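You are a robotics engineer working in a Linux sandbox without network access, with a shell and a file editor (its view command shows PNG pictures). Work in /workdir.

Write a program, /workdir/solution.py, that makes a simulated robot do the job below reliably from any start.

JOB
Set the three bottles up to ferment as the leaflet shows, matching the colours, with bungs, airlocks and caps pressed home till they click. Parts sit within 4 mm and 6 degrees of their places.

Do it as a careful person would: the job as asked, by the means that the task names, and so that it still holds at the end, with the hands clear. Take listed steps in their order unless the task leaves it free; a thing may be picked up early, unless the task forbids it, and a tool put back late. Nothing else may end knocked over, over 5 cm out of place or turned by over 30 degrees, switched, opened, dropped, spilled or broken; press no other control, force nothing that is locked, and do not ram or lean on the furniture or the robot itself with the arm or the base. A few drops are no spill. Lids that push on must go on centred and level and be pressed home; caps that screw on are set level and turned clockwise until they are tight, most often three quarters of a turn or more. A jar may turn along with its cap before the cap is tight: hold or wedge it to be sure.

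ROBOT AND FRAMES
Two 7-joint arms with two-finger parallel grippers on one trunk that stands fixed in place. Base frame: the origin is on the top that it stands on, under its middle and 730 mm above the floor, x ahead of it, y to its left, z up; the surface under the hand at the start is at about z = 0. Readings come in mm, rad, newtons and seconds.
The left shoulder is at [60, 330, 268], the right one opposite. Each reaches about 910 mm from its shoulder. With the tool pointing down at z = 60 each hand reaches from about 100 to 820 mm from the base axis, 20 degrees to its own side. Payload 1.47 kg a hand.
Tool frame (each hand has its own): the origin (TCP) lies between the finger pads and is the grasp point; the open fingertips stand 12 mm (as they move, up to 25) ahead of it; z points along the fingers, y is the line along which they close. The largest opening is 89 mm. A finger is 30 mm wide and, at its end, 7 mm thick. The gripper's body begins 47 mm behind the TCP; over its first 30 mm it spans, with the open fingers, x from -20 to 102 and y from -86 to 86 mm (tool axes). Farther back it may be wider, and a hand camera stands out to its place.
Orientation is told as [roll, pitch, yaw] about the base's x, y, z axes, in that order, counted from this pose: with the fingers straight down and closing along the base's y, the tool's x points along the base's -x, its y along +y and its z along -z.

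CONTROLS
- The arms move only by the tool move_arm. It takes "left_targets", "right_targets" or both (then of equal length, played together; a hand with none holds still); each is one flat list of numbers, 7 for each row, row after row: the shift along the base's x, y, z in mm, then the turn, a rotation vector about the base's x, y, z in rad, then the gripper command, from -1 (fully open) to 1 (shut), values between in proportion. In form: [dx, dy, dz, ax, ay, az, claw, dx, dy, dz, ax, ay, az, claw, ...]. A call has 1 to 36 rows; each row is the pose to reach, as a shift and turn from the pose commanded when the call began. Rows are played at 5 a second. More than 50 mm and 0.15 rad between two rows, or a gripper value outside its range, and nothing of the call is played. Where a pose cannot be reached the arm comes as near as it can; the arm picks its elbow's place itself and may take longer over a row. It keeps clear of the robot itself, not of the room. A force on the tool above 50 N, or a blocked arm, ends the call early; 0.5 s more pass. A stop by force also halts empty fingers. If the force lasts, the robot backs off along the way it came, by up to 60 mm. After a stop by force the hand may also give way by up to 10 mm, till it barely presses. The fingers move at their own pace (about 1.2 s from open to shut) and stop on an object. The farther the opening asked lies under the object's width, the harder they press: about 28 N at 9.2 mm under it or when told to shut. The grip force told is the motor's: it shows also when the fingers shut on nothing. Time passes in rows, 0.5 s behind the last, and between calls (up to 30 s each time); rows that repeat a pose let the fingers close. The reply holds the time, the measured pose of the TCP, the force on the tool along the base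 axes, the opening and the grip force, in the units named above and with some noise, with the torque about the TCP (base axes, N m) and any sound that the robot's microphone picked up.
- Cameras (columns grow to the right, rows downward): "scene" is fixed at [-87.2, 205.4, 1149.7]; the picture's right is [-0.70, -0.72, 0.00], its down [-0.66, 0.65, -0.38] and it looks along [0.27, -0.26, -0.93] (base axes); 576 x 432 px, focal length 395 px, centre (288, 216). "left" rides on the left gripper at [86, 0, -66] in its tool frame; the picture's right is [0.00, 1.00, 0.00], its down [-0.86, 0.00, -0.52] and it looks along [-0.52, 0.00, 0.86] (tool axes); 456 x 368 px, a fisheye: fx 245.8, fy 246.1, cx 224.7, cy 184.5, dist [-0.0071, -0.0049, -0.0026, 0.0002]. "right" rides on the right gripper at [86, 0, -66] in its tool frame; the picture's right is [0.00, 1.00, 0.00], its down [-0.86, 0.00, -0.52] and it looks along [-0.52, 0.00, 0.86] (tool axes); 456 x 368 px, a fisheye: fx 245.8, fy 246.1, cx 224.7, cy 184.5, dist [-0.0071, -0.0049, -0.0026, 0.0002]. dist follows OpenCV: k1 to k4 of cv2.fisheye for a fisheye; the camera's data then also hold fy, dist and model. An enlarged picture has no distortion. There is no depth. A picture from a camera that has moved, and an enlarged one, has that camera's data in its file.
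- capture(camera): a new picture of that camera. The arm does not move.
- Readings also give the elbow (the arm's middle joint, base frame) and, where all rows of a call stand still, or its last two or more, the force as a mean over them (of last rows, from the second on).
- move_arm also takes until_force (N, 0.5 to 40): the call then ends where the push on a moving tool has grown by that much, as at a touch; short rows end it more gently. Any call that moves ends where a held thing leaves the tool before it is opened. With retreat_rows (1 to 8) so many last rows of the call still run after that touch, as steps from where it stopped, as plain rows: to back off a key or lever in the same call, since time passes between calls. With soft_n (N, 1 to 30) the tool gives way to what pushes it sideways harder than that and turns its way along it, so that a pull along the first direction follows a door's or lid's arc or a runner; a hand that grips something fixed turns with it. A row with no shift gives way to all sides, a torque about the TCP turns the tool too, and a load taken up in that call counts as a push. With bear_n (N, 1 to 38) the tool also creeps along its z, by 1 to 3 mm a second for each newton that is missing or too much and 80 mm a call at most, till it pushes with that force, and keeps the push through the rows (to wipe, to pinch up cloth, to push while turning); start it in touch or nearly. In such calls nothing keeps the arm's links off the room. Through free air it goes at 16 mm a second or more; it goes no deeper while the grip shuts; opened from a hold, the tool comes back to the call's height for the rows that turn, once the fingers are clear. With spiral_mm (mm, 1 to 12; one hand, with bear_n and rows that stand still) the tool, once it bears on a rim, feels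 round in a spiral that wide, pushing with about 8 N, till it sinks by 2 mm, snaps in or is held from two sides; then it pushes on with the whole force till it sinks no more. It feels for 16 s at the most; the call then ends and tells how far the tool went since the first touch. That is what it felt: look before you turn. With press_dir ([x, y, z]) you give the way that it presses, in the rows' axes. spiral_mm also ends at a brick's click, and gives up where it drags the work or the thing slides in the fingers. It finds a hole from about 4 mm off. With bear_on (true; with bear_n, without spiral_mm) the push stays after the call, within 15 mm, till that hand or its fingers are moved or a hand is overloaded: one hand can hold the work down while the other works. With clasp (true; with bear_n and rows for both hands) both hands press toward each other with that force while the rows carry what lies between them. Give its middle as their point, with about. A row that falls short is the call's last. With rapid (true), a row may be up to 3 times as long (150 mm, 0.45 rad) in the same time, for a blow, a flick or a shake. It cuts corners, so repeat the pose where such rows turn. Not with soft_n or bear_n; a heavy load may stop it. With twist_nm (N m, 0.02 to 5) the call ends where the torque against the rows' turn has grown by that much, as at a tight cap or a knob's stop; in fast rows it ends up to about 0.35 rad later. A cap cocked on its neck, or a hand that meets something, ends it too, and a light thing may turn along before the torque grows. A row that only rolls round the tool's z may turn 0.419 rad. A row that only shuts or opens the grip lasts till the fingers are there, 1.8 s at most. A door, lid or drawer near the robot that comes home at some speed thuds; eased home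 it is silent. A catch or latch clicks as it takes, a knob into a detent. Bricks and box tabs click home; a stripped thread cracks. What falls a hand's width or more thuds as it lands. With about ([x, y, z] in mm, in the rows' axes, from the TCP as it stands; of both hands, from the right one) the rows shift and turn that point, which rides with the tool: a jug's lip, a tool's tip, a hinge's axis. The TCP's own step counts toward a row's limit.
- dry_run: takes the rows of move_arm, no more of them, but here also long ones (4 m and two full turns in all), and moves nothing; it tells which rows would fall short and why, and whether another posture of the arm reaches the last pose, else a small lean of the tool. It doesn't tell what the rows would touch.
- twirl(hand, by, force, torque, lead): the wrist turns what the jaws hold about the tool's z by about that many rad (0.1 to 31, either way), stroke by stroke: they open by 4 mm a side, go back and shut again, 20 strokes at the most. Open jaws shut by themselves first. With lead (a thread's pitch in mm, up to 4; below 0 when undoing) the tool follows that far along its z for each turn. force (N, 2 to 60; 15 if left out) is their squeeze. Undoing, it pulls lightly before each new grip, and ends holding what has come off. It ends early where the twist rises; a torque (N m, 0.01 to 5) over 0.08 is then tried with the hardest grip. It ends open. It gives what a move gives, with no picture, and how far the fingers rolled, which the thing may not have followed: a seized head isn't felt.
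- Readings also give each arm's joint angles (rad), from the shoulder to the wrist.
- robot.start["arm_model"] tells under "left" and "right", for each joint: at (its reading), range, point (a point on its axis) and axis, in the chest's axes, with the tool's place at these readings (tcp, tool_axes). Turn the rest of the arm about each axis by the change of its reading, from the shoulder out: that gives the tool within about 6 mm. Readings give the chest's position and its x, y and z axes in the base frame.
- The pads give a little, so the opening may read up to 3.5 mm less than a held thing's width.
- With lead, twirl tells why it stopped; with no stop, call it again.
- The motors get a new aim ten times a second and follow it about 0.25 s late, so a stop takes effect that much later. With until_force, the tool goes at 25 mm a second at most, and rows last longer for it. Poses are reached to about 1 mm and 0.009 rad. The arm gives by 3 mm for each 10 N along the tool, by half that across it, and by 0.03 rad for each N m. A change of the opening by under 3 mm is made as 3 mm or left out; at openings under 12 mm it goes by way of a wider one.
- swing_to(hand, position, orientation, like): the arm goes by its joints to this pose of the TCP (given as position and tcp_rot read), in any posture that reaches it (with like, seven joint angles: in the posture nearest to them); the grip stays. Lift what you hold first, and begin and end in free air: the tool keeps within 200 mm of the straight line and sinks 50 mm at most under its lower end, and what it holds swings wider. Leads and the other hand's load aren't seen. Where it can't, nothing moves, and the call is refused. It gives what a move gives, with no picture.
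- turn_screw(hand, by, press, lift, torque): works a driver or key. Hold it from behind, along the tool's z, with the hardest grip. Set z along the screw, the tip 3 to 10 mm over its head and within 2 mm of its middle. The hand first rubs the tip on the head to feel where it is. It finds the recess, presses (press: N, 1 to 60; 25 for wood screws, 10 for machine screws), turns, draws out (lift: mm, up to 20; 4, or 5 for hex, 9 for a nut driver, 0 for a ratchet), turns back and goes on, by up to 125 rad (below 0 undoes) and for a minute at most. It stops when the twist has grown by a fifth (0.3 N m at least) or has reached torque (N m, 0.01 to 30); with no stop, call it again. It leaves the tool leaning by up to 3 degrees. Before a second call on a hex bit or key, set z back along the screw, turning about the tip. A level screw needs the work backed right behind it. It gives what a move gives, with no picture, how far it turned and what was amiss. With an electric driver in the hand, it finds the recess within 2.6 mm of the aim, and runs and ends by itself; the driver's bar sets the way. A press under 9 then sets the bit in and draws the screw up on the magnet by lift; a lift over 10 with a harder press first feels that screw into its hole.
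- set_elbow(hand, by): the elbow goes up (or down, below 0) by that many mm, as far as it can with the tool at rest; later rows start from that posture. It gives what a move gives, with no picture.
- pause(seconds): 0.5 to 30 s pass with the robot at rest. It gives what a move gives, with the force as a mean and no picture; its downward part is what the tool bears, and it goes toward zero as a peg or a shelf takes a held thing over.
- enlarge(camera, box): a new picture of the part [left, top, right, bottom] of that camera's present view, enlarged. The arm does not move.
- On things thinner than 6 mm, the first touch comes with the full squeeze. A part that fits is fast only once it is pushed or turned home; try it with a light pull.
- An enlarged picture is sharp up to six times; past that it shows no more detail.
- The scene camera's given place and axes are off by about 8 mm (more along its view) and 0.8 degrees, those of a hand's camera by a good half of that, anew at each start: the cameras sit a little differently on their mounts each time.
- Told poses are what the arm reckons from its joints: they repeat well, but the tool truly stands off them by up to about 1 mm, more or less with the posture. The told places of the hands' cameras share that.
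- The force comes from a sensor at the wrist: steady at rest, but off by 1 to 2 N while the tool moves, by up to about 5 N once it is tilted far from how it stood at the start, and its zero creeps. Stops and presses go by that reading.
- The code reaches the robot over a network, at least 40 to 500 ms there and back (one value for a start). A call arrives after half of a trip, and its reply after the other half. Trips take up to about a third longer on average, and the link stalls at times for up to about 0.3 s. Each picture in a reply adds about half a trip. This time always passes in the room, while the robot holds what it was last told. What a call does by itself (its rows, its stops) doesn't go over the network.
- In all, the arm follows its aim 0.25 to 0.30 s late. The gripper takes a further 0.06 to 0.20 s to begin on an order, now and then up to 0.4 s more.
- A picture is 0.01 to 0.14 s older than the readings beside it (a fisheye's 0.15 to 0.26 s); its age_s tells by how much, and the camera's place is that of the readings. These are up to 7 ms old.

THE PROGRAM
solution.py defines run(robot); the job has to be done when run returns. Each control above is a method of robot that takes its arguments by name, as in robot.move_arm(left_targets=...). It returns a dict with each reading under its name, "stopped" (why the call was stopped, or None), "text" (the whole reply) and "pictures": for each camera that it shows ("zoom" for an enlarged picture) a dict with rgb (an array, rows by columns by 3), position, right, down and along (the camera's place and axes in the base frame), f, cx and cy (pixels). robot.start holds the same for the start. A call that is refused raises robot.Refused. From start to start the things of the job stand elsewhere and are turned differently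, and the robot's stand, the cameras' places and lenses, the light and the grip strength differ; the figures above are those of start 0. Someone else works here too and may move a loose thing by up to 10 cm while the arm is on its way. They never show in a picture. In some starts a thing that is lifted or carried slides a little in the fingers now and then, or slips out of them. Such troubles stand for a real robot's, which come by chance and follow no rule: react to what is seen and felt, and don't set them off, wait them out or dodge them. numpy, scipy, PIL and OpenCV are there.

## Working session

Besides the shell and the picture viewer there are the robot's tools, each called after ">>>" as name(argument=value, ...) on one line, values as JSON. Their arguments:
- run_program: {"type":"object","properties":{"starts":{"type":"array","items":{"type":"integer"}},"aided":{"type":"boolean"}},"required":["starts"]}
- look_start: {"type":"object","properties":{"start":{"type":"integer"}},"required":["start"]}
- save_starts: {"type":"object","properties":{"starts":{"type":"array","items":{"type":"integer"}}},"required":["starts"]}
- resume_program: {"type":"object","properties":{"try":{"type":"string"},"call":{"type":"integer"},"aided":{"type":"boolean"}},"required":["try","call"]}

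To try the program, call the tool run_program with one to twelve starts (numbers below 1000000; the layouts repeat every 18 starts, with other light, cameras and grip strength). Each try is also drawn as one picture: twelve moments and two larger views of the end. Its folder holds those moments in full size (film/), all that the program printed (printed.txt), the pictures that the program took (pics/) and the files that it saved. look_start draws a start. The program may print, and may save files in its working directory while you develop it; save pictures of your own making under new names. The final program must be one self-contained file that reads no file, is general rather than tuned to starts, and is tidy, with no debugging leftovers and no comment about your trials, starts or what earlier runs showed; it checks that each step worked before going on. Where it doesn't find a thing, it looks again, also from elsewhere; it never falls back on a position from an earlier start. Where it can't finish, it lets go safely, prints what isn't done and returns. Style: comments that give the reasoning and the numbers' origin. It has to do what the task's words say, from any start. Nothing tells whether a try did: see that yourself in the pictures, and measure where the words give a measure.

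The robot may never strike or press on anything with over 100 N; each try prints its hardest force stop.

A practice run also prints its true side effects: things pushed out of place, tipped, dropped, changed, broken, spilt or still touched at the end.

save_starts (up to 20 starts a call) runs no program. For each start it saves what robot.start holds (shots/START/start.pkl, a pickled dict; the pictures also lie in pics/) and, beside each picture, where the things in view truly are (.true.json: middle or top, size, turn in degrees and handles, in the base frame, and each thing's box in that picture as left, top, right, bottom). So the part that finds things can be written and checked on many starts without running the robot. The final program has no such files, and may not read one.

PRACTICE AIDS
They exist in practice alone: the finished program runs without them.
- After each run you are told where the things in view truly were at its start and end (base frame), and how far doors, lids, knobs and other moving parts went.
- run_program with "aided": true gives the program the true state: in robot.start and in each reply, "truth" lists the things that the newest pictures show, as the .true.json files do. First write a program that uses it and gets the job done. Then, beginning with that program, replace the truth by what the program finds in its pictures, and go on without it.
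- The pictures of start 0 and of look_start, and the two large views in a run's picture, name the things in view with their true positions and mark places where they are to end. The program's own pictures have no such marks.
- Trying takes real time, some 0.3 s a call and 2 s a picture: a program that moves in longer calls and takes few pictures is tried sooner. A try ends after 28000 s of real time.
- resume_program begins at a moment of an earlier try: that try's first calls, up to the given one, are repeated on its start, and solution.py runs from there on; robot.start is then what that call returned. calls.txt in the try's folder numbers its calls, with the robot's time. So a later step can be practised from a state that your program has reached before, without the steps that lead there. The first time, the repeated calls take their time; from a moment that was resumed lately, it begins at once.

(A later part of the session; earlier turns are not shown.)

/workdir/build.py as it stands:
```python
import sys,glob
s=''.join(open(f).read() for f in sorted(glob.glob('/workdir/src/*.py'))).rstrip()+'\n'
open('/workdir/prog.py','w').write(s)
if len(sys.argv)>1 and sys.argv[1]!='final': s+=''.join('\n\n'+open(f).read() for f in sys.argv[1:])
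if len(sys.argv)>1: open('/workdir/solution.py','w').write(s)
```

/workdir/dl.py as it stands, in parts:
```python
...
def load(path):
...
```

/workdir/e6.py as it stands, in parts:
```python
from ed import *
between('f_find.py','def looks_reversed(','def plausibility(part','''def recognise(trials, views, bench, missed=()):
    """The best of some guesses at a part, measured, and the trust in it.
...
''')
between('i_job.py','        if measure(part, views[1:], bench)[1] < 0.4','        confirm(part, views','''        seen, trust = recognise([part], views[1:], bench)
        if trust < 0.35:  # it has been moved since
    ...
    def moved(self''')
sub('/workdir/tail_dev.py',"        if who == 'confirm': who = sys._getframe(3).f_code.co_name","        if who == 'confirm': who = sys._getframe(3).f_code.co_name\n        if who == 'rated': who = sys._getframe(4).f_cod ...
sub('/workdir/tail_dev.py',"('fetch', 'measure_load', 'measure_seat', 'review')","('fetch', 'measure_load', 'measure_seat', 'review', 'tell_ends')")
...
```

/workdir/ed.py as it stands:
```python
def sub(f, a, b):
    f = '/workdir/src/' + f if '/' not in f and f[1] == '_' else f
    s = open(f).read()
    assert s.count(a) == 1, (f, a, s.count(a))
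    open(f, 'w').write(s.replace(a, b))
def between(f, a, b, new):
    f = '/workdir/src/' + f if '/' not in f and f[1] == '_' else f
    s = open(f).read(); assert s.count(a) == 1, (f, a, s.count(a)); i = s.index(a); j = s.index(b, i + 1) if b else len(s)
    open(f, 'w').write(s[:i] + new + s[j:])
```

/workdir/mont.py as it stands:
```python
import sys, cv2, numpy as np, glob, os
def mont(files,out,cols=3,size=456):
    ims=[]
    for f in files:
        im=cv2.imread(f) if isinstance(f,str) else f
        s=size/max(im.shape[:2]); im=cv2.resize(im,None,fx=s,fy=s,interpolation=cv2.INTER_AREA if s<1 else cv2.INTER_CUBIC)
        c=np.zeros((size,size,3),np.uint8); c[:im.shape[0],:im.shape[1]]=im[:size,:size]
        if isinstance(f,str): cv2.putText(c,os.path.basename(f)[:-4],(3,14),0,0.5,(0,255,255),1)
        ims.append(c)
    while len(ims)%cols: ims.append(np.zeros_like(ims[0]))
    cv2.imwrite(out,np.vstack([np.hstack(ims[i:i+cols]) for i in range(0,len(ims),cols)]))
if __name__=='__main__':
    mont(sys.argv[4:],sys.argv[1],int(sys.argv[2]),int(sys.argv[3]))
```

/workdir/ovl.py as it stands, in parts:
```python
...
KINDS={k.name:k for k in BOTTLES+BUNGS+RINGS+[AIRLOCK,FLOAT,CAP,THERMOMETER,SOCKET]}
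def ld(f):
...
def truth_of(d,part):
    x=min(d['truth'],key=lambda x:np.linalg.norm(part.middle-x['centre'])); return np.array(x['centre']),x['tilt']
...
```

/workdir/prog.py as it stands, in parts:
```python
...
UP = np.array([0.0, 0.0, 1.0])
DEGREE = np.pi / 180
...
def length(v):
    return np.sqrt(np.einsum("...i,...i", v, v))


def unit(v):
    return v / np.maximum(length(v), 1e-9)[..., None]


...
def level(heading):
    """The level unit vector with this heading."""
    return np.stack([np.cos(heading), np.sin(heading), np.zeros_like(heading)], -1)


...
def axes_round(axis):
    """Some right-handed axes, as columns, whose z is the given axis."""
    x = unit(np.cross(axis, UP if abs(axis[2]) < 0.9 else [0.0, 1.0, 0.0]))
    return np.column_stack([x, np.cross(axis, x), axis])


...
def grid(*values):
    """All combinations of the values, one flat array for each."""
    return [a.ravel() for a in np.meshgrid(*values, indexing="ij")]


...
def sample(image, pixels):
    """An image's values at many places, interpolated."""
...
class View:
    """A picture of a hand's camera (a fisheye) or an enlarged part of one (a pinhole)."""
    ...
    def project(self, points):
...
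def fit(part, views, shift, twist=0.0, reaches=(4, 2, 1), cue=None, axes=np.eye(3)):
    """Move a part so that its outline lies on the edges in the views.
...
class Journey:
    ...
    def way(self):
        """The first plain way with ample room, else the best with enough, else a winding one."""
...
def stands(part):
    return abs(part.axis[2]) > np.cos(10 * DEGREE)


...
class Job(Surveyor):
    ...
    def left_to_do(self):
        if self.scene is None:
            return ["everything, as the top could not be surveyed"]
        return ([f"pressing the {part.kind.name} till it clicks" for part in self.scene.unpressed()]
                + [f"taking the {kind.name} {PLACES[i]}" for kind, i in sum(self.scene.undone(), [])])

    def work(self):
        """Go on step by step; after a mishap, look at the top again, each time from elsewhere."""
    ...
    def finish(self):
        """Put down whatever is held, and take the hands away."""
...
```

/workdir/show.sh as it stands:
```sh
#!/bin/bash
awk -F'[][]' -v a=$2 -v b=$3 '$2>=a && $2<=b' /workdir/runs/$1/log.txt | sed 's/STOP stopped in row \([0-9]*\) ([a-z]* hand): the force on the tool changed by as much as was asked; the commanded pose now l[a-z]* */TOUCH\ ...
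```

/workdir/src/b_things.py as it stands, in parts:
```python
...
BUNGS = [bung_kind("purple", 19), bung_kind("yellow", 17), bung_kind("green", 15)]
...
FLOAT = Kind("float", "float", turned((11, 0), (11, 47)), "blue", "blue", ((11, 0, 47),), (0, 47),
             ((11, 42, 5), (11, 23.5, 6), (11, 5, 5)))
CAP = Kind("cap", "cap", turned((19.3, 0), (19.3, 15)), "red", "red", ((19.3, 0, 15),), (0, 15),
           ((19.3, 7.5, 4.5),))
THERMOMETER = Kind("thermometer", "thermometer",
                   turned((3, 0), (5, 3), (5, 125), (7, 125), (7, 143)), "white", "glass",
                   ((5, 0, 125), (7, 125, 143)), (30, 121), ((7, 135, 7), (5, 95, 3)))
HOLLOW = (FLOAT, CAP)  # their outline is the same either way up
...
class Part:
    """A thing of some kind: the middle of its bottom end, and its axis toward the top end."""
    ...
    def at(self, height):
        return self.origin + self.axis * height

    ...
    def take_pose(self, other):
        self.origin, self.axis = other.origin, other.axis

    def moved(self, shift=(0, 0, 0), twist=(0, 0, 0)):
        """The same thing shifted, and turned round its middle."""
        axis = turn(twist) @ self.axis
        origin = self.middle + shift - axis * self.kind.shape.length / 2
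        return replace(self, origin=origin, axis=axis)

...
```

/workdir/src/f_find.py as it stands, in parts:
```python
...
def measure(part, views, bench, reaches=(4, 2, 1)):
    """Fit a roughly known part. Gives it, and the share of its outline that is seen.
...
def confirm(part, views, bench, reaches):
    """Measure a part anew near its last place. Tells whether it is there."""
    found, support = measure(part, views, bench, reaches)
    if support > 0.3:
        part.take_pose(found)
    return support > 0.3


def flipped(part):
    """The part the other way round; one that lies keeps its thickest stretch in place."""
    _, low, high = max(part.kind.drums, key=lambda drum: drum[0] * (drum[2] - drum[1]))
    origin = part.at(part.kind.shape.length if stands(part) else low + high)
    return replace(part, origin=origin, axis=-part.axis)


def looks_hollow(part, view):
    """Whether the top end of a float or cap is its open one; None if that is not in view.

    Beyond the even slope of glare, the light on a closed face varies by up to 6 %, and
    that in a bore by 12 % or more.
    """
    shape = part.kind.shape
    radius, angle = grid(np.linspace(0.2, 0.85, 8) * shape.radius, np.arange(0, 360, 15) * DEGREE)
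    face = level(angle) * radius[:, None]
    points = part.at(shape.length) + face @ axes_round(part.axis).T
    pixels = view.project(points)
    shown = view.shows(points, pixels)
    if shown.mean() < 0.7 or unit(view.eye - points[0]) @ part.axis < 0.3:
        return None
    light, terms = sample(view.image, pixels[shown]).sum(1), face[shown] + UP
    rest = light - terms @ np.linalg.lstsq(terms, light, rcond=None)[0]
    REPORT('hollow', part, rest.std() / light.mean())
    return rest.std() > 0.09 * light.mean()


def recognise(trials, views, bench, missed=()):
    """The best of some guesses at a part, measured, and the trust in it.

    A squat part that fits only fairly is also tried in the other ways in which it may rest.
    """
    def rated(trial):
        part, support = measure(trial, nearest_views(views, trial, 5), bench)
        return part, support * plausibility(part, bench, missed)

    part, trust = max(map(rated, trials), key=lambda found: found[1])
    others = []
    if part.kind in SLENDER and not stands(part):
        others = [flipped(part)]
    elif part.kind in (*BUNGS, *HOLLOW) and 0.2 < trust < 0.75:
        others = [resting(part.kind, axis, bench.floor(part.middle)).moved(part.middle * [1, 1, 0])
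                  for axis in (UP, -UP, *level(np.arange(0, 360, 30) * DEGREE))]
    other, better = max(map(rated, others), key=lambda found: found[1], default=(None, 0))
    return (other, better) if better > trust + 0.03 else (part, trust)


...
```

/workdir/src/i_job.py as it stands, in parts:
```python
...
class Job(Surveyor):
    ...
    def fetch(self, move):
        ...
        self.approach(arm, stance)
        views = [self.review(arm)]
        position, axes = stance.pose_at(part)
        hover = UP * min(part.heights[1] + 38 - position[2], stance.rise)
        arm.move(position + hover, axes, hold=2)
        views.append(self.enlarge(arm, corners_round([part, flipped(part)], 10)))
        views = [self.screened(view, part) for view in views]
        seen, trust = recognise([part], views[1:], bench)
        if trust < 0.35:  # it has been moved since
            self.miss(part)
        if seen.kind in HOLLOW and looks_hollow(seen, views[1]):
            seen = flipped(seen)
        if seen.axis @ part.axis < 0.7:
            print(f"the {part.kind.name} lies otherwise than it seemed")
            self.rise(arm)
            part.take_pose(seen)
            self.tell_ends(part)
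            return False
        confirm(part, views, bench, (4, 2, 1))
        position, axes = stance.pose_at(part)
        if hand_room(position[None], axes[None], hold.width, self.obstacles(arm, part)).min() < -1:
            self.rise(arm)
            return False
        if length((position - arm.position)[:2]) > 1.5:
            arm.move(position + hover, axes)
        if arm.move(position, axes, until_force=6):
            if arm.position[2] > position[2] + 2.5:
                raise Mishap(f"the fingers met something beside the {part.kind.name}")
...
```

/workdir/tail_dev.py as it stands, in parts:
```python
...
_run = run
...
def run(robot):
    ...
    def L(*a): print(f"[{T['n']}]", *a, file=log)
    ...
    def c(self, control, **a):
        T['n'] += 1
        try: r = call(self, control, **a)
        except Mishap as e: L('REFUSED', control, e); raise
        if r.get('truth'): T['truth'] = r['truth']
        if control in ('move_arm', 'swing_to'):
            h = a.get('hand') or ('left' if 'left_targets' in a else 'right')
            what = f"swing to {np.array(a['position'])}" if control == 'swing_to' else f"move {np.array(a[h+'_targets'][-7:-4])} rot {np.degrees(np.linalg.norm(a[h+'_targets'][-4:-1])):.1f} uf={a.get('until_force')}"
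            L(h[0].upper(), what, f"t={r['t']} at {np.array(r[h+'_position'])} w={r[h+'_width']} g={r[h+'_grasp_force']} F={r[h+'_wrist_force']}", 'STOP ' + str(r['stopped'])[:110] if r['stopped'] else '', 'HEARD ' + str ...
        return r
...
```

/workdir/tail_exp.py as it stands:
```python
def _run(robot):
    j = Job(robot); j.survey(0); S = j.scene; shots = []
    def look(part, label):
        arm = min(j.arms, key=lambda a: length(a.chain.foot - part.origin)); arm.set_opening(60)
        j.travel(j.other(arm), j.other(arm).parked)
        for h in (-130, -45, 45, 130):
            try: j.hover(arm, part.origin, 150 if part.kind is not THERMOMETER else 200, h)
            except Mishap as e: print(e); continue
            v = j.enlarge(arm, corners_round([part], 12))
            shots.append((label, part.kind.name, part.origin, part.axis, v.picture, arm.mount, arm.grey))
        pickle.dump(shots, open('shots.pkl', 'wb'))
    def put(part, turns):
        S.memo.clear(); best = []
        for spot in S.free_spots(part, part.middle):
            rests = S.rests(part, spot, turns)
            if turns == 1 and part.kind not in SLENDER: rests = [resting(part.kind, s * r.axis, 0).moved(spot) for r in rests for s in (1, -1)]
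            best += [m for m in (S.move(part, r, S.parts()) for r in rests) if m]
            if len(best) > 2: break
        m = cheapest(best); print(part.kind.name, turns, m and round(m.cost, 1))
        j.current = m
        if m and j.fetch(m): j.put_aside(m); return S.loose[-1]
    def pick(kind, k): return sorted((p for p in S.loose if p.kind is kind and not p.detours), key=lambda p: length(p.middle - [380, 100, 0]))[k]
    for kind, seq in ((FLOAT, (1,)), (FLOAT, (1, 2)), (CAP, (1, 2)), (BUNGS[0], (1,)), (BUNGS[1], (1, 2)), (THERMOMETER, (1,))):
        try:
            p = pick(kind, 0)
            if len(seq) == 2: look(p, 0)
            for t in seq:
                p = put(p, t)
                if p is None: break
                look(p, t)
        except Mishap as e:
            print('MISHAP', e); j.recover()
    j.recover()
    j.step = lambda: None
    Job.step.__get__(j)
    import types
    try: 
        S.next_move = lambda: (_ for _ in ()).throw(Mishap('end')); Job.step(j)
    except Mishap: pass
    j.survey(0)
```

```bash
cd /workdir; python3 -c "
import pickle
for r,n in (('300',405),('303',371)): print(pickle.load(open(f'runs/021_start{r}/st/{n}.pkl','rb'))['readings']['t'])"; sed -n '403,406p' runs/021_start300/calls.txt; sed -n '369,372p' runs/021_start303/calls.txt; grep -c REFUSED runs/021_start30*/log.txt; tail -1 runs/021_start300/calls.txt; tail -3 runs/021_start300/log.txt | cut -c1-100
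```

```text
626.4
655.8
403 625.0 s move_arm
404 626.4 s move_arm
405 629.8 s swing_to
406 632.1 s swing_to
369 655.8 s move_arm
370 659.4 s swing_to
371 661.1 s swing_to
372 663.0 s swing_to
runs/021_start300/log.txt:1
runs/021_start303/log.txt:2
452 674.0 s capture
[452] R move [0. 0. 0.] rot 0.0 uf=None t=674.0 at [261.2 -43.7 369.7] w=88.8 g=0.0 F=[-0.2, 1.0, 0.
[453] == survey 57s plum bottle[544.4 201.4  75.5]/0 cider bottle[501.4 489.   75.2]/0 gooseberry bo
[453] END real 583 MB 641
```

```bash
cd /workdir; python3 - <<'E'
from ed import *
sub('/workdir/tail_dev.py',"except Mishap as e: L('REFUSED', control, e); raise","except Mishap as e: T['n'] -= 1; L('REFUSED', control, e); raise")
E
python3 build.py tail_dev.py
```

```text
(no output)
```

>>> resume_program(try="021_start300", call=404, aided=true)

```text
start 300: the program ran to its end; ended at 1795 s after 759 calls; force stops 0; side effects: none; picture: runs/023_start300/film.png
truly, at the start (base frame, mm): plum wine bottle middle [543.0, 202.0, 75.0], turned -22.0 degrees; airlock float middle [465.0, 119.0, 24.0], turned -124.0 degrees; cider bottle middle [502.0, 488.0, 75.0], turned -92.0 degrees; airlock float middle [108.0, -60.0, 24.0], turned -124.0 degrees; gooseberry wine bottle middle [241.0, 385.0, 75.0], turned -43.0 degrees; airlock float middle [212.0, 230.0, 24.0], turned 79.0 degrees; thermometer middle [335.0, -216.0, 84.0], turned -86.0 degrees; purple bung middle [352.0, 504.0, 15.0], turned 158.0 degrees; airlock middle [487.0, 55.0, 16.0], turned 41.0 degrees; dust cap middle [149.0, -173.0, 8.0], turned -15.0 degrees; yellow bung middle [307.0, 183.0, 15.0], turned -65.0 degrees; airlock middle [471.0, -89.0, 16.0], turned 120.0 degrees; dust cap middle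 [165.0, 84.0, 8.0], turned -141.0 degrees; green bung middle [288.0, 116.0, 15.0], turned 58.0 degrees; airlock middle [500.0, -33.0, 16.0], turned 174.0 degrees; dust cap middle [478.0, -284.0, 8.0], turned 129.0 degrees
truly, at the end (base frame, mm): plum wine bottle middle [390.0, 305.0, 93.0], turned -21.0 degrees; airlock float middle [389.0, 199.0, 213.0], turned 43.0 degrees; cider bottle middle [391.0, 200.0, 93.0], turned -92.0 degrees; airlock float middle [391.0, 305.0, 213.0], turned -64.0 degrees; gooseberry wine bottle middle [391.0, 95.0, 93.0], turned -44.0 degrees; airlock float middle [391.0, 94.0, 213.0], turned 49.0 degrees; thermometer middle [391.0, 31.0, 90.0], turned 95.0 degrees; purple bung middle [390.0, 305.0, 169.0], turned 136.0 degrees; airlock middle [390.0, 305.0, 201.0], turned 46.0 degrees; dust cap middle [390.0, 305.0, 238.0], turned 14.0 degrees; yellow bung middle [391.0, 200.0, 169.0], turned 150.0 degrees; airlock middle [391.0, 200.0, 201.0], turned 70.0 degrees; dust cap middle [391.0, 200.0, 238.0], turned -158.0 degrees; green bung middle [391.0, 95.0, 169.0], turned -2.0 degrees; airlock middle [391.0, 95.0, 201.0], turned -14.0 degrees; dust cap middle [391.0, 95.0, 238.0], turned 162.0 degrees
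taking the plum bottle to the purple ring
taking the cider bottle to the yellow ring
taking the gooseberry bottle to the green ring
taking the green bung to the green ring
taking the purple bung to the purple ring
taking the yellow bung aside
taking the yellow bung to the yellow ring
taking the airlock to the yellow ring
taking the airlock to the green ring
the airlock has shifted in the fingers
taking the airlock to the green ring
taking the airlock aside
taking the airlock to the purple ring
taking the float to the purple ring
taking the float aside
taking the float to the green ring
taking the float aside
taking the float to the yellow ring
taking the cap to the green ring
taking the cap to the purple ring
taking the cap to the yellow ring
taking the thermometer aside
taking the thermometer to the socket
done
```

```bash
cd /workdir; L=runs/023_start300/log.txt; grep "HOLLOW\|MISHAP\|REFUSED\|tell_ends" $L | cut -c1-170; grep "== next_move" $L | grep "cap\|therm" | cut -c1-200; n=$(grep -m1 "shifted" $L | sed 's/\[\([0-9]*\)\].*/\1/'); ./show.sh 023_start300 $((n-6)) $((n+8)) 170
```

```text
[460]   FIT tell_ends float sup 0.94 d=[-0.9  0.3  0. ] dang=0.1 o=[193.8 252.   11. ] tilt=90.0 | vs airlock float [-1.3 -0.5  0. ] tilt 90
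[460]   FIT tell_ends float sup 0.95 d=[-0.9  0.6  0.3] dang=3.7 o=[193.8 252.2  10.1] tilt=86.4 | vs airlock float [-1.3 -0.2  0.6] tilt 90
[460]   HOLLOW float [194.7 228.5  11. ] [ 0. -1. -0.] 0.031
[464]   FIT tell_ends float sup 0.98 d=[ 0.9 -1.3 -0. ] dang=10.3 o=[556.5 310.5  11. ] tilt=90.0 | vs airlock float [ 0.8 -0.9 -0. ] tilt 90
[464]   FIT tell_ends float sup 1.00 d=[ 1.  -1.1  0.6] dang=10.5 o=[556.7 310.6  10.2] tilt=86.5 | vs airlock float [ 0.9 -0.7  0.6] tilt 90
[464]   HOLLOW float [570.8 329.1  11. ] [0.6 0.8 0. ] 0.047
[468]   FIT tell_ends cap sup 0.98 d=[-1.3 -1.1 -0. ] dang=2.1 o=[159.7  76.   19.3] tilt=90.0 | vs dust cap [-2.  -1.9 -0.7] tilt 90
[468]   FIT tell_ends cap sup 0.99 d=[-1.7 -1.  -0.6] dang=2.1 o=[159.3  76.   18.7] tilt=91.0 | vs dust cap [-2.4 -1.8 -1.4] tilt 90
[468]   HOLLOW cap [167.   74.1  19.3] [ 1.  -0.2 -0. ] 0.027
[612] REFUSED swing_to swing_to was refused: it found no way there; nothing moved
[695] MISHAP in fetch the airlock has shifted in the fingers
[759]   FIT tell_ends float sup 0.93 d=[-0.3  1.2  0. ] dang=0.2 o=[193.6 252.2  11. ] tilt=90.0 | vs airlock float [-1.5 -0.3  0. ] tilt 90
[759]   FIT tell_ends float sup 0.96 d=[-0.3  1.4  0.4] dang=3.5 o=[193.6 252.3  10.1] tilt=86.5 | vs airlock float [-1.5 -0.1  0.5] tilt 90
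[759]   HOLLOW float [194.5 228.7  11. ] [ 0. -1.  0.] 0.033
[763]   FIT tell_ends float sup 0.98 d=[ 0.9 -1.4 -0. ] dang=0.3 o=[556.2 311.1  11. ] tilt=90.0 | vs airlock float [ 0.5 -0.3 -0. ] tilt 90
[763]   FIT tell_ends float sup 1.00 d=[ 1.1 -1.1  0.8] dang=3.0 o=[556.4 311.3  10.5] tilt=87.0 | vs airlock float [ 0.7 -0.1  0.7] tilt 90
[763]   HOLLOW float [570.5 329.7  11. ] [0.6 0.8 0. ] 0.040
[767]   FIT tell_ends cap sup 0.98 d=[ 0.4 -1.  -0. ] dang=0.5 o=[160.4  76.4  19.3] tilt=90.0 | vs dust cap [-1.4 -1.4 -0.7] tilt 90
[767]   FIT tell_ends cap sup 0.99 d=[-0.2 -0.9 -0.5] dang=1.1 o=[159.8  76.5  18.4] tilt=91.0 | vs dust cap [-1.9 -1.3 -1.8] tilt 90
[767]   HOLLOW cap [167.6  74.6  19.3] [ 1.  -0.2 -0. ] 0.027
[855]   HOLLOW float [108.6 -60.4  22.9] [0. 0. 1.] 0.022
[888] REFUSED swing_to swing_to was refused: it found no way there; nothing moved
[902]   HOLLOW float [219.6 206.   23.5] [ 0. -0.  1.] 0.076
[925]   HOLLOW float [569.8 330.2  10.9] [0.6 0.8 0. ] 0.021
[942]   HOLLOW float [569.5 255.5  23. ] [0. 0. 1.] 0.042
[964]   HOLLOW cap [ 478.  -281.8    7.5] [-0.  0.  1.] 0.051
[1024]   HOLLOW cap [ 148.9 -173.4    6.9] [-0. -0.  1.] 0.044
[956] == next_move 9s right cap [ 478.  -283.     7.6] -> 2 [390.4  95.8 239.5] cost 2.9 head/tilt [array([60.,  0.]), array([90.,  0.])] contact 7.5 hc 0.0
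[1013] == next_move 4s left cap [ 147.5 -172.7    7.1] -> 0 [390.  305.2 239.5] cost 5.3 head/tilt [array([ 30., -15.]), array([ 60., -15.])] contact 7.5 hc 1.0
[1065] == next_move 2s right cap [167.1  75.6  19.2] -> 1 [390.3 199.6 239.5] cost 14.0 head/tilt [array([163.,  53.]), array([-45., -38.])] contact 7.5 hc 0.0
[1118] == next_move 7s right thermometer [ 420.1 -367.2    7.2] -> None [ 470. -195.    7.] cost 2.3 head/tilt [array([-59.,  -0.]), array([70.,  0.])] contact 95 hc 0.5
[1138] == next_move 3s right thermometer [ 470.  -194.8    6.4] -> 3 [390.3  29.   89.5] cost 15.9 head/tilt [array([70., 53.]), array([-165.,  -38.])] contact 95 hc 3.0
[689] FIT review airlock sup 0.81 d=[-0.9 2.2 -0.1] dang=1.1 o=[510.9 25.8 15.9] tilt=90.0 | vs airlock [-0. 1. -0.1] tilt 91
[689] FIT review airlock sup 0.88 d=[-1.4 2.8 -1. ] dang=3.0 o=[510.3 26.3 16.7] tilt=92.7 | vs airlock [-0.5 1.6 -1.1] tilt 91
[689] FIT review airlock sup 0.31 d=[ 1. 1.2 -0. ] dang=5.6 o=[503.2 18. 16. ] tilt=90.0 | vs airlock [ 0.8 22.5 -0. ] tilt 91
[689] FIT review airlock sup 0.34 d=[ 0.5 0.9 -2.8] dang=6.9 o=[502.2 17.7 15.1] tilt=93.0 | vs airlock [ 0.3 22.2 -2.9] tilt 91
[690] R move [ 4.4 1. -56.2] rot 5.6 at [502.3 -54.4 69.5] w=40.0 g=0.0 F=[-0.1, 1.1, 0.5] 
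[691] FIT fetch airlock sup 0.36 d=[-2.7 -0.5 0. ] dang=3.4 o=[498.2 17.5 16. ] tilt=90.0 | vs airlock [-1.9 22.1 0. ] tilt 91
[691] FIT fetch airlock sup 0.36 d=[-2.9 -0.3 0.2] dang=4.0 o=[497.6 17.7 15.6] tilt=89.2 | vs airlock [-2.1 22.2 0.1] tilt 91
[691] FIT fetch airlock sup 0.27 d=[-0.5 -0.2 -0. ] dang=0.1 o=[502.6 17.8 16. ] tilt=90.0 | vs airlock [ 0.3 22.3 -0. ] tilt 91
[691] FIT fetch airlock sup 0.29 d=[-0.6 -0.3 -3.2] dang=2.4 o=[502.2 17.7 14.3] tilt=92.3 | vs airlock [ 0.2 22.2 -3.3] tilt 91
[692] R move [ 0. 0. -41.6] uf=6 at [502.7 -54.6 28.1] w=40.0 g=0.0 F=[-0.1, 1.0, 0.6] 
[693] R move [0. 0. 0.] at [502.7 -54.6 28.2] w=32.0 g=24.9 F=[-0.2, 1.1, 0.8] 
[694] R move [ 0. 0. 97.8] at [502.3 -54.1 125.9] w=32.0 g=25.2 F=[0.0, 0.9, 0.1] 
[695] FIT measure_load airlock sup 0.19 d=[ 0.1 -0.1 -0.1] dang=0.0 o=[503. 18.4 113.7] tilt=90.0 | vs airlock [-0.3 21.9 0.6] tilt 91
[695] FIT measure_load airlock sup 0.26 d=[-0.3 -1.9 -1.6] dang=0.2 o=[502.6 16.6 112. ] tilt=89.9 | vs airlock [-0.7 20.1 -0.9] tilt 91
[695] MISHAP in fetch the airlock has shifted in the fingers
[697] R swing to [498.1 -55.4 126.2] at [497.8 -55.5 126.5] w=32.0 g=25.1 F=[-0.1, 0.9, 0.3] 
[698] R move [ 4.7 0.9 -63.3] rot 5.7 uf=4 at [502.9 -54.8 62.8] w=32.0 g=24.8 F=[-0.1, 1.1, 0.5] 
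[699] R move [ -0.7 0.2 -38.9] uf=4 at [502.4 -54.6 28. ] w=32.0 g=24.4 F=[-0.3, 1.1, 1.0] STOP stopped in row 10 (right hand): the force on the tool changed by as much a
[701] R move [ 0. 0. 98.2] at [502.3 -54.6 126.2] w=40.7 g=0.1 F=[-0.1, 1.1, 0.5] 
[701] == set_down 6s None
[702] == recover 10s None
[703] R swing to [ 445.1 -340.2 302.9] at [ 445.1 -340. 302.7] w=88.8 g=0.1 F=[0.0, 0.6, 0.4] 
```

```bash
cd /workdir; grep "== survey" runs/023_start300/log.txt | sed 's/.*thermometer[^a]*//' | cut -c1-150; d=runs/023_start300/ov; python3 mont.py v/m.png 4 300 $d/902_fetch_float.jpg $d/691_fetch_airlock.jpg $d/689_review_airlock.jpg $d/925_fetch_float.jpg $d/964_fetch_cap.jpg $d/460_l_ends_float.jpg $d/468_l_ends_cap.jpg $d/942_fetch_float.jpg
```

```text
airlock[487.5  56.1  16. ]/90 airlock[470.5 -90.9  16.1]/90 airlock[500.9 -21.5  15.8]/90 mounts [array([ 0.6, -5.3,  0.6,  0.2, -0. , -0.1]), array([
airlock[486.5  55.4  15.3]/90 airlock[503.6 -42.4  15.4]/90 mounts [array([ 0.6, -5.3,  0.6,  0.2, -0. , -0.1]), array([-0.6, -3.2, -2.9, -0.6,  0.1, 
```

View /workdir/v/m.png

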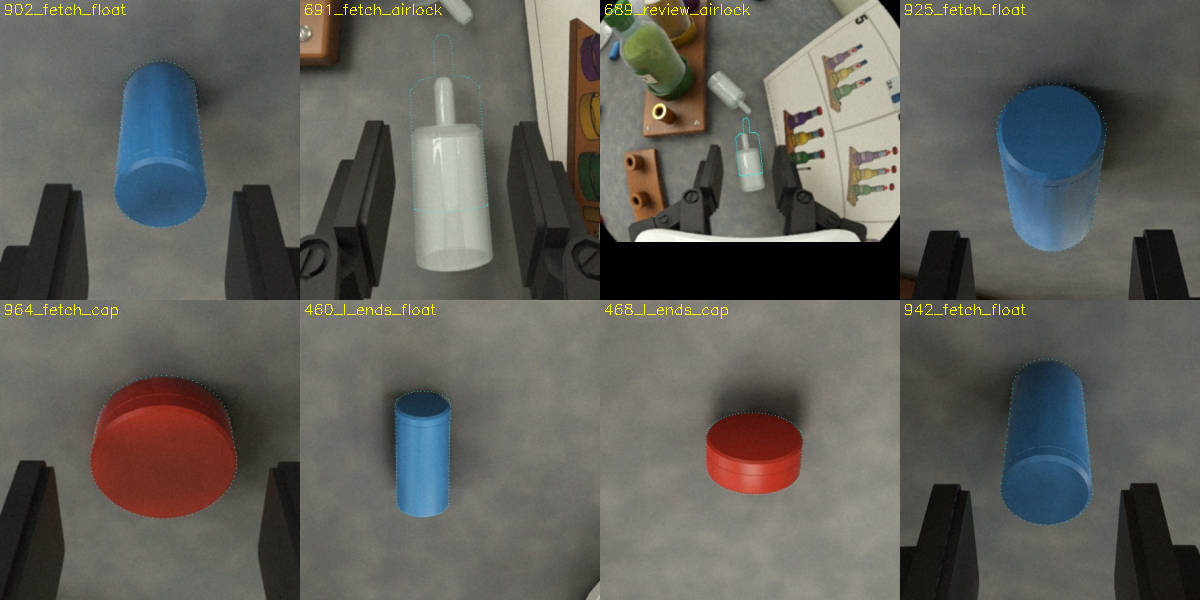

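```bash
cd /workdir; cat > tw.py <<'E'
import pickle,glob,sys,numpy as np
last=None; at=np.array(eval(sys.argv[3])) if len(sys.argv)>3 else None
for f in sorted(glob.glob(f'runs/{sys.argv[1]}/ov/*.pkl'),key=lambda f:int(f.split('/')[-1].split('_')[0])):
    t=[(x['centre'],x['yaw']) for x in pickle.load(open(f,'rb'))['truth'] if x['name']==sys.argv[2] and (at is None or np.linalg.norm(at-x['centre'][:2])<40)]
    if t and t!=last: print(f.split('/')[-1],t); last=t
E
python3 tw.py 023_start300 airlock 500,-33 | head; ./show.sh 023_start300 645 668 150 | grep -v FIT | head -24
```

```text
460_l_ends_float.pkl [([500.0, -33.0, 16.0], 174.0)]
663_e_load_airlock_b.pkl [([502.0, -43.0, 16.0], -173.0)]
695_e_load_airlock.pkl [([503.0, -42.0, 113.0], -178.0)]
759_l_ends_float.pkl [([503.0, -42.0, 16.0], -178.0)]
781_e_load_airlock_b.pkl [([503.0, -41.0, 108.0], -179.0)]
[645] R swing to [ 480.6 -239.1 374.3] at [ 480. -239.6 374.4] w=43.2 g=0.0 F=[0.2, 0.8, 0.6] 
[646] R swing to [ 264.7 -473.4 480. ] at [ 264.8 -473.7 480.5] w=43.2 g=0.0 F=[0.2, 0.6, 0.2] 
[647] L swing to [406.3 451. 350.9] at [405.9 452. 351.5] w=14.0 g=0.1 F=[0.1, -0.5, -0.5] 
[648] L swing to [390. 201. 252.] at [390.9 201.4 251.9] w=14.0 g=0.0 F=[-0.1, -0.5, -0.7] 
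[649] L move [ -0. 0. -38.] at [391. 201. 214.1] w=14.0 g=0.0 F=[0.0, -0.6, -0.4] 
[650] L move [ 0. 0. -38.] uf=22 at [391.8 200.6 210.8] w=14.0 g=0.1 F=[-0.2, -0.5, 1.1] TOUCH10 
[651] L move [-1.8 0.4 3.2] rot 0.2 at [388.6 202.1 214. ] w=14.0 g=0.1 F=[-0.1, -0.5, -0.7] 
[652] L move [ 0. 0. -38.] uf=33 at [393. 200.5 210.3] w=14.0 g=0.1 F=[0.1, -0.6, -0.4] TOUCH19 HEARD snap
[653] L move [ 0. 0. 41.7] at [392. 200.7 251.8] w=14.0 g=0.0 F=[0.0, -0.5, -0.7] 
[653] == press 13s None
[653] == next_move 22s left airlock [470.5 -90.9 16.1] -> 1 [390. 201. 201.5] cost 8.3 head/tilt [array([32., 45.]), array([ 60., -45.])] contact 60 h
[655] L swing to [ 441.7 -108.8 126.1] at [ 442.1 -108.9 125.9] w=40.7 g=0.1 F=[0.1, -1.1, -1.2] 
[658] L move [ 1.2 2.4 -56.3] rot 1.4 at [ 443.4 -106.2 69.6] w=40.7 g=0.0 F=[0.0, -1.1, -1.3] 
[660] L move [ -0.1 0.1 -41.4] rot 0.3 uf=6 at [ 443.5 -106. 28.6] w=40.7 g=0.2 F=[0.1, -1.1, -1.3] 
[661] L move [0. 0. 0.] at [ 443.4 -106.1 28.6] w=31.5 g=27.8 F=[0.2, -1.3, -0.8] 
[662] L move [ 0. 0. 97.7] at [ 443. -106.1 126. ] w=31.5 g=27.6 F=[-0.1, -1.0, -1.5] 
[663] == fetch 20s True
[664] L swing to [ 442.7 -106.1 125.7] at [ 443. -105.8 125.6] w=31.5 g=27.7 F=[0.0, -0.4, -0.8] 
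[665] L swing to [396.2 211.7 327.2] at [396.1 212.4 327. ] w=31.5 g=27.1 F=[-0.9, 0.6, -0.1] 
[666] L move [0. 0. 0.] at [396.3 212.2 326.9] w=31.5 g=26.9 F=[-0.8, 0.6, 0.1] 
[668] L move [ -0.5 -1.7 -58.8] at [395.8 210.6 268.6] w=31.5 g=27.5 F=[-0.9, 0.7, 0.0] 
```

```bash
cd /workdir; cat > e7.py <<'E'
from ed import *
sub('f_find.py','''        others = [flipped(part)]
''','''        others = [way.moved(way.axis * shift) for way in (part, flipped(part))
                  for shift in ((-20, -10, 0, 10, 20) if 0.2 < trust < 0.7 else (0,))]
''')
sub('f_find.py','''    A squat part that fits only fairly is also tried in the other ways in which it may rest.
''','''    A part that fits only fairly is also tried in the other ways in which it may rest, and a
    slender one further along its axis, where its flanks would fit just as well.
''')
sub('i_job.py','if trust < 0.35:  # it has','if trust < 0.45:  # it has')
sub('i_job.py','if seen.axis @ part.axis < 0.7:','if seen.axis @ part.axis < 0.9 or length(seen.middle - part.middle) > 7:')
sub('i_job.py','        confirm(part, views, bench, (4, 2, 1))\n','        part.take_pose(measure(seen, views, bench)[0])\n')
sub('i_job.py','''        if seen.kind in HOLLOW and looks_hollow(seen, views[1]):
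''','''        if seen.kind in HOLLOW and looks_hollow(seen, views[1]):
''')
sub('f_find.py','''    if support > 0.3:
        part.take_pose(found)
    return support > 0.3''','''    if support > 0.4:
        part.take_pose(found)
    return support > 0.4''')
E
python3 e7.py; python3 build.py; cat > t19.py <<'E'
from ovl import *
def unev(part,view,hi,lo=0.2):
    shape = part.kind.shape
    radius, angle = grid(np.linspace(lo, hi, 8) * shape.radius, np.arange(0, 360, 15) * DEGREE)
    face = level(angle) * radius[:, None]
    points = part.at(shape.length) + face @ axes_round(part.axis).T
    light, terms = sample(view.image, view.project(points)).sum(1), face + UP
    rest = light - terms @ np.linalg.lstsq(terms, light, rcond=None)[0]
    return rest.std()/light.mean(), np.median(np.abs(rest-np.median(rest)))*1.48/light.mean()
def row(p,v): return np.array([unev(p,v,h) for h in (0.85,0.78,0.7)]).T.ravel()
np.set_printoptions(precision=3)
C=[]
for f in glob.glob('runs/*/shots.pkl'):
    if '/02' not in f: continue
    S=pickle.load(open(f,'rb'))
    for i in range(0,len(S),4):
        lab,name,o,a=S[i][:4]
        if name not in('float','cap'): continue
        vs=[]
        for s in S[i:i+4]:
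            class A: mount=s[5]; grey=s[6]
            vs.append(View(s[4],A))
        p,sup=fit(Part(KINDS[name],o,a),vs,(8,8,1),(0,0,0.3),(12,8,4,2,1))
        for e,nm in ((p,'closed'),(flipped(p),'open')):
            for v in vs:
                c=unit(v.eye-e.at(e.kind.shape.length))@e.axis
                if c>0.3: C.append(row(e,v)) if nm=='closed' else print('open',name,round(c,2),row(e,v))
for f in glob.glob('runs/02[0-3]*/ov/*fetch_[fc][la]*[tp].pkl'):
    d=ld(f)
    if stands(d['out']) and np.linalg.norm(d['out'].middle-truth_of(d,d['out'])[0])<5: C.append(row(d['out'],d['views'][-1]))
print('closed',len(C),np.max(C,0))
E
export OMP_NUM_THREADS=1; python3 t19.py
```

```text
open float 0.4 [0.249 0.196 0.153 0.264 0.212 0.17 ]
open cap 0.42 [0.149 0.139 0.112 0.13  0.115 0.096]
closed 63 [0.076 0.054 0.051 0.066 0.06  0.053]
```

```bash
cd /workdir; python3 - <<'E'
from ed import *
sub('f_find.py','np.linspace(0.2, 0.85, 8)','np.linspace(0.2, 0.78, 8)')
sub('f_find.py','that in a bore by 12 % or more','that in a bore by 13 % or more')
sub('/workdir/tail_exp.py','def _run(robot):\n','_job = _run\ndef _run(robot):\n    if int(os.getcwd().split("start")[-1]) not in (301, 306): return _job(robot)\n')
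sub('/workdir/tail_exp.py',"((FLOAT, (1,)), (FLOAT, (1, 2)), (CAP, (1, 2)), (BUNGS[0], (1,)), (BUNGS[1], (1, 2)), (THERMOMETER, (1,)))","((FLOAT, (1, 2)), (CAP, (1, 2)))")
sub('/workdir/tail_exp.py',"150 if part.kind is not THERMOMETER else 200","220")
sub('/workdir/tail_exp.py',"            if len(seq) == 2: look(p, 0)\n","")
between('/workdir/tail_exp.py',"    j.step = lambda",None,"    j.work(); j.finish(); print(j.left_to_do())\n")
sub('/workdir/tail_exp.py',"if len(best) > 2: break","if len(best) > 4: break")
E
python3 build.py tail_dev.py tail_exp.py; python3 -c "import solution"
```

```text
(no output)
```

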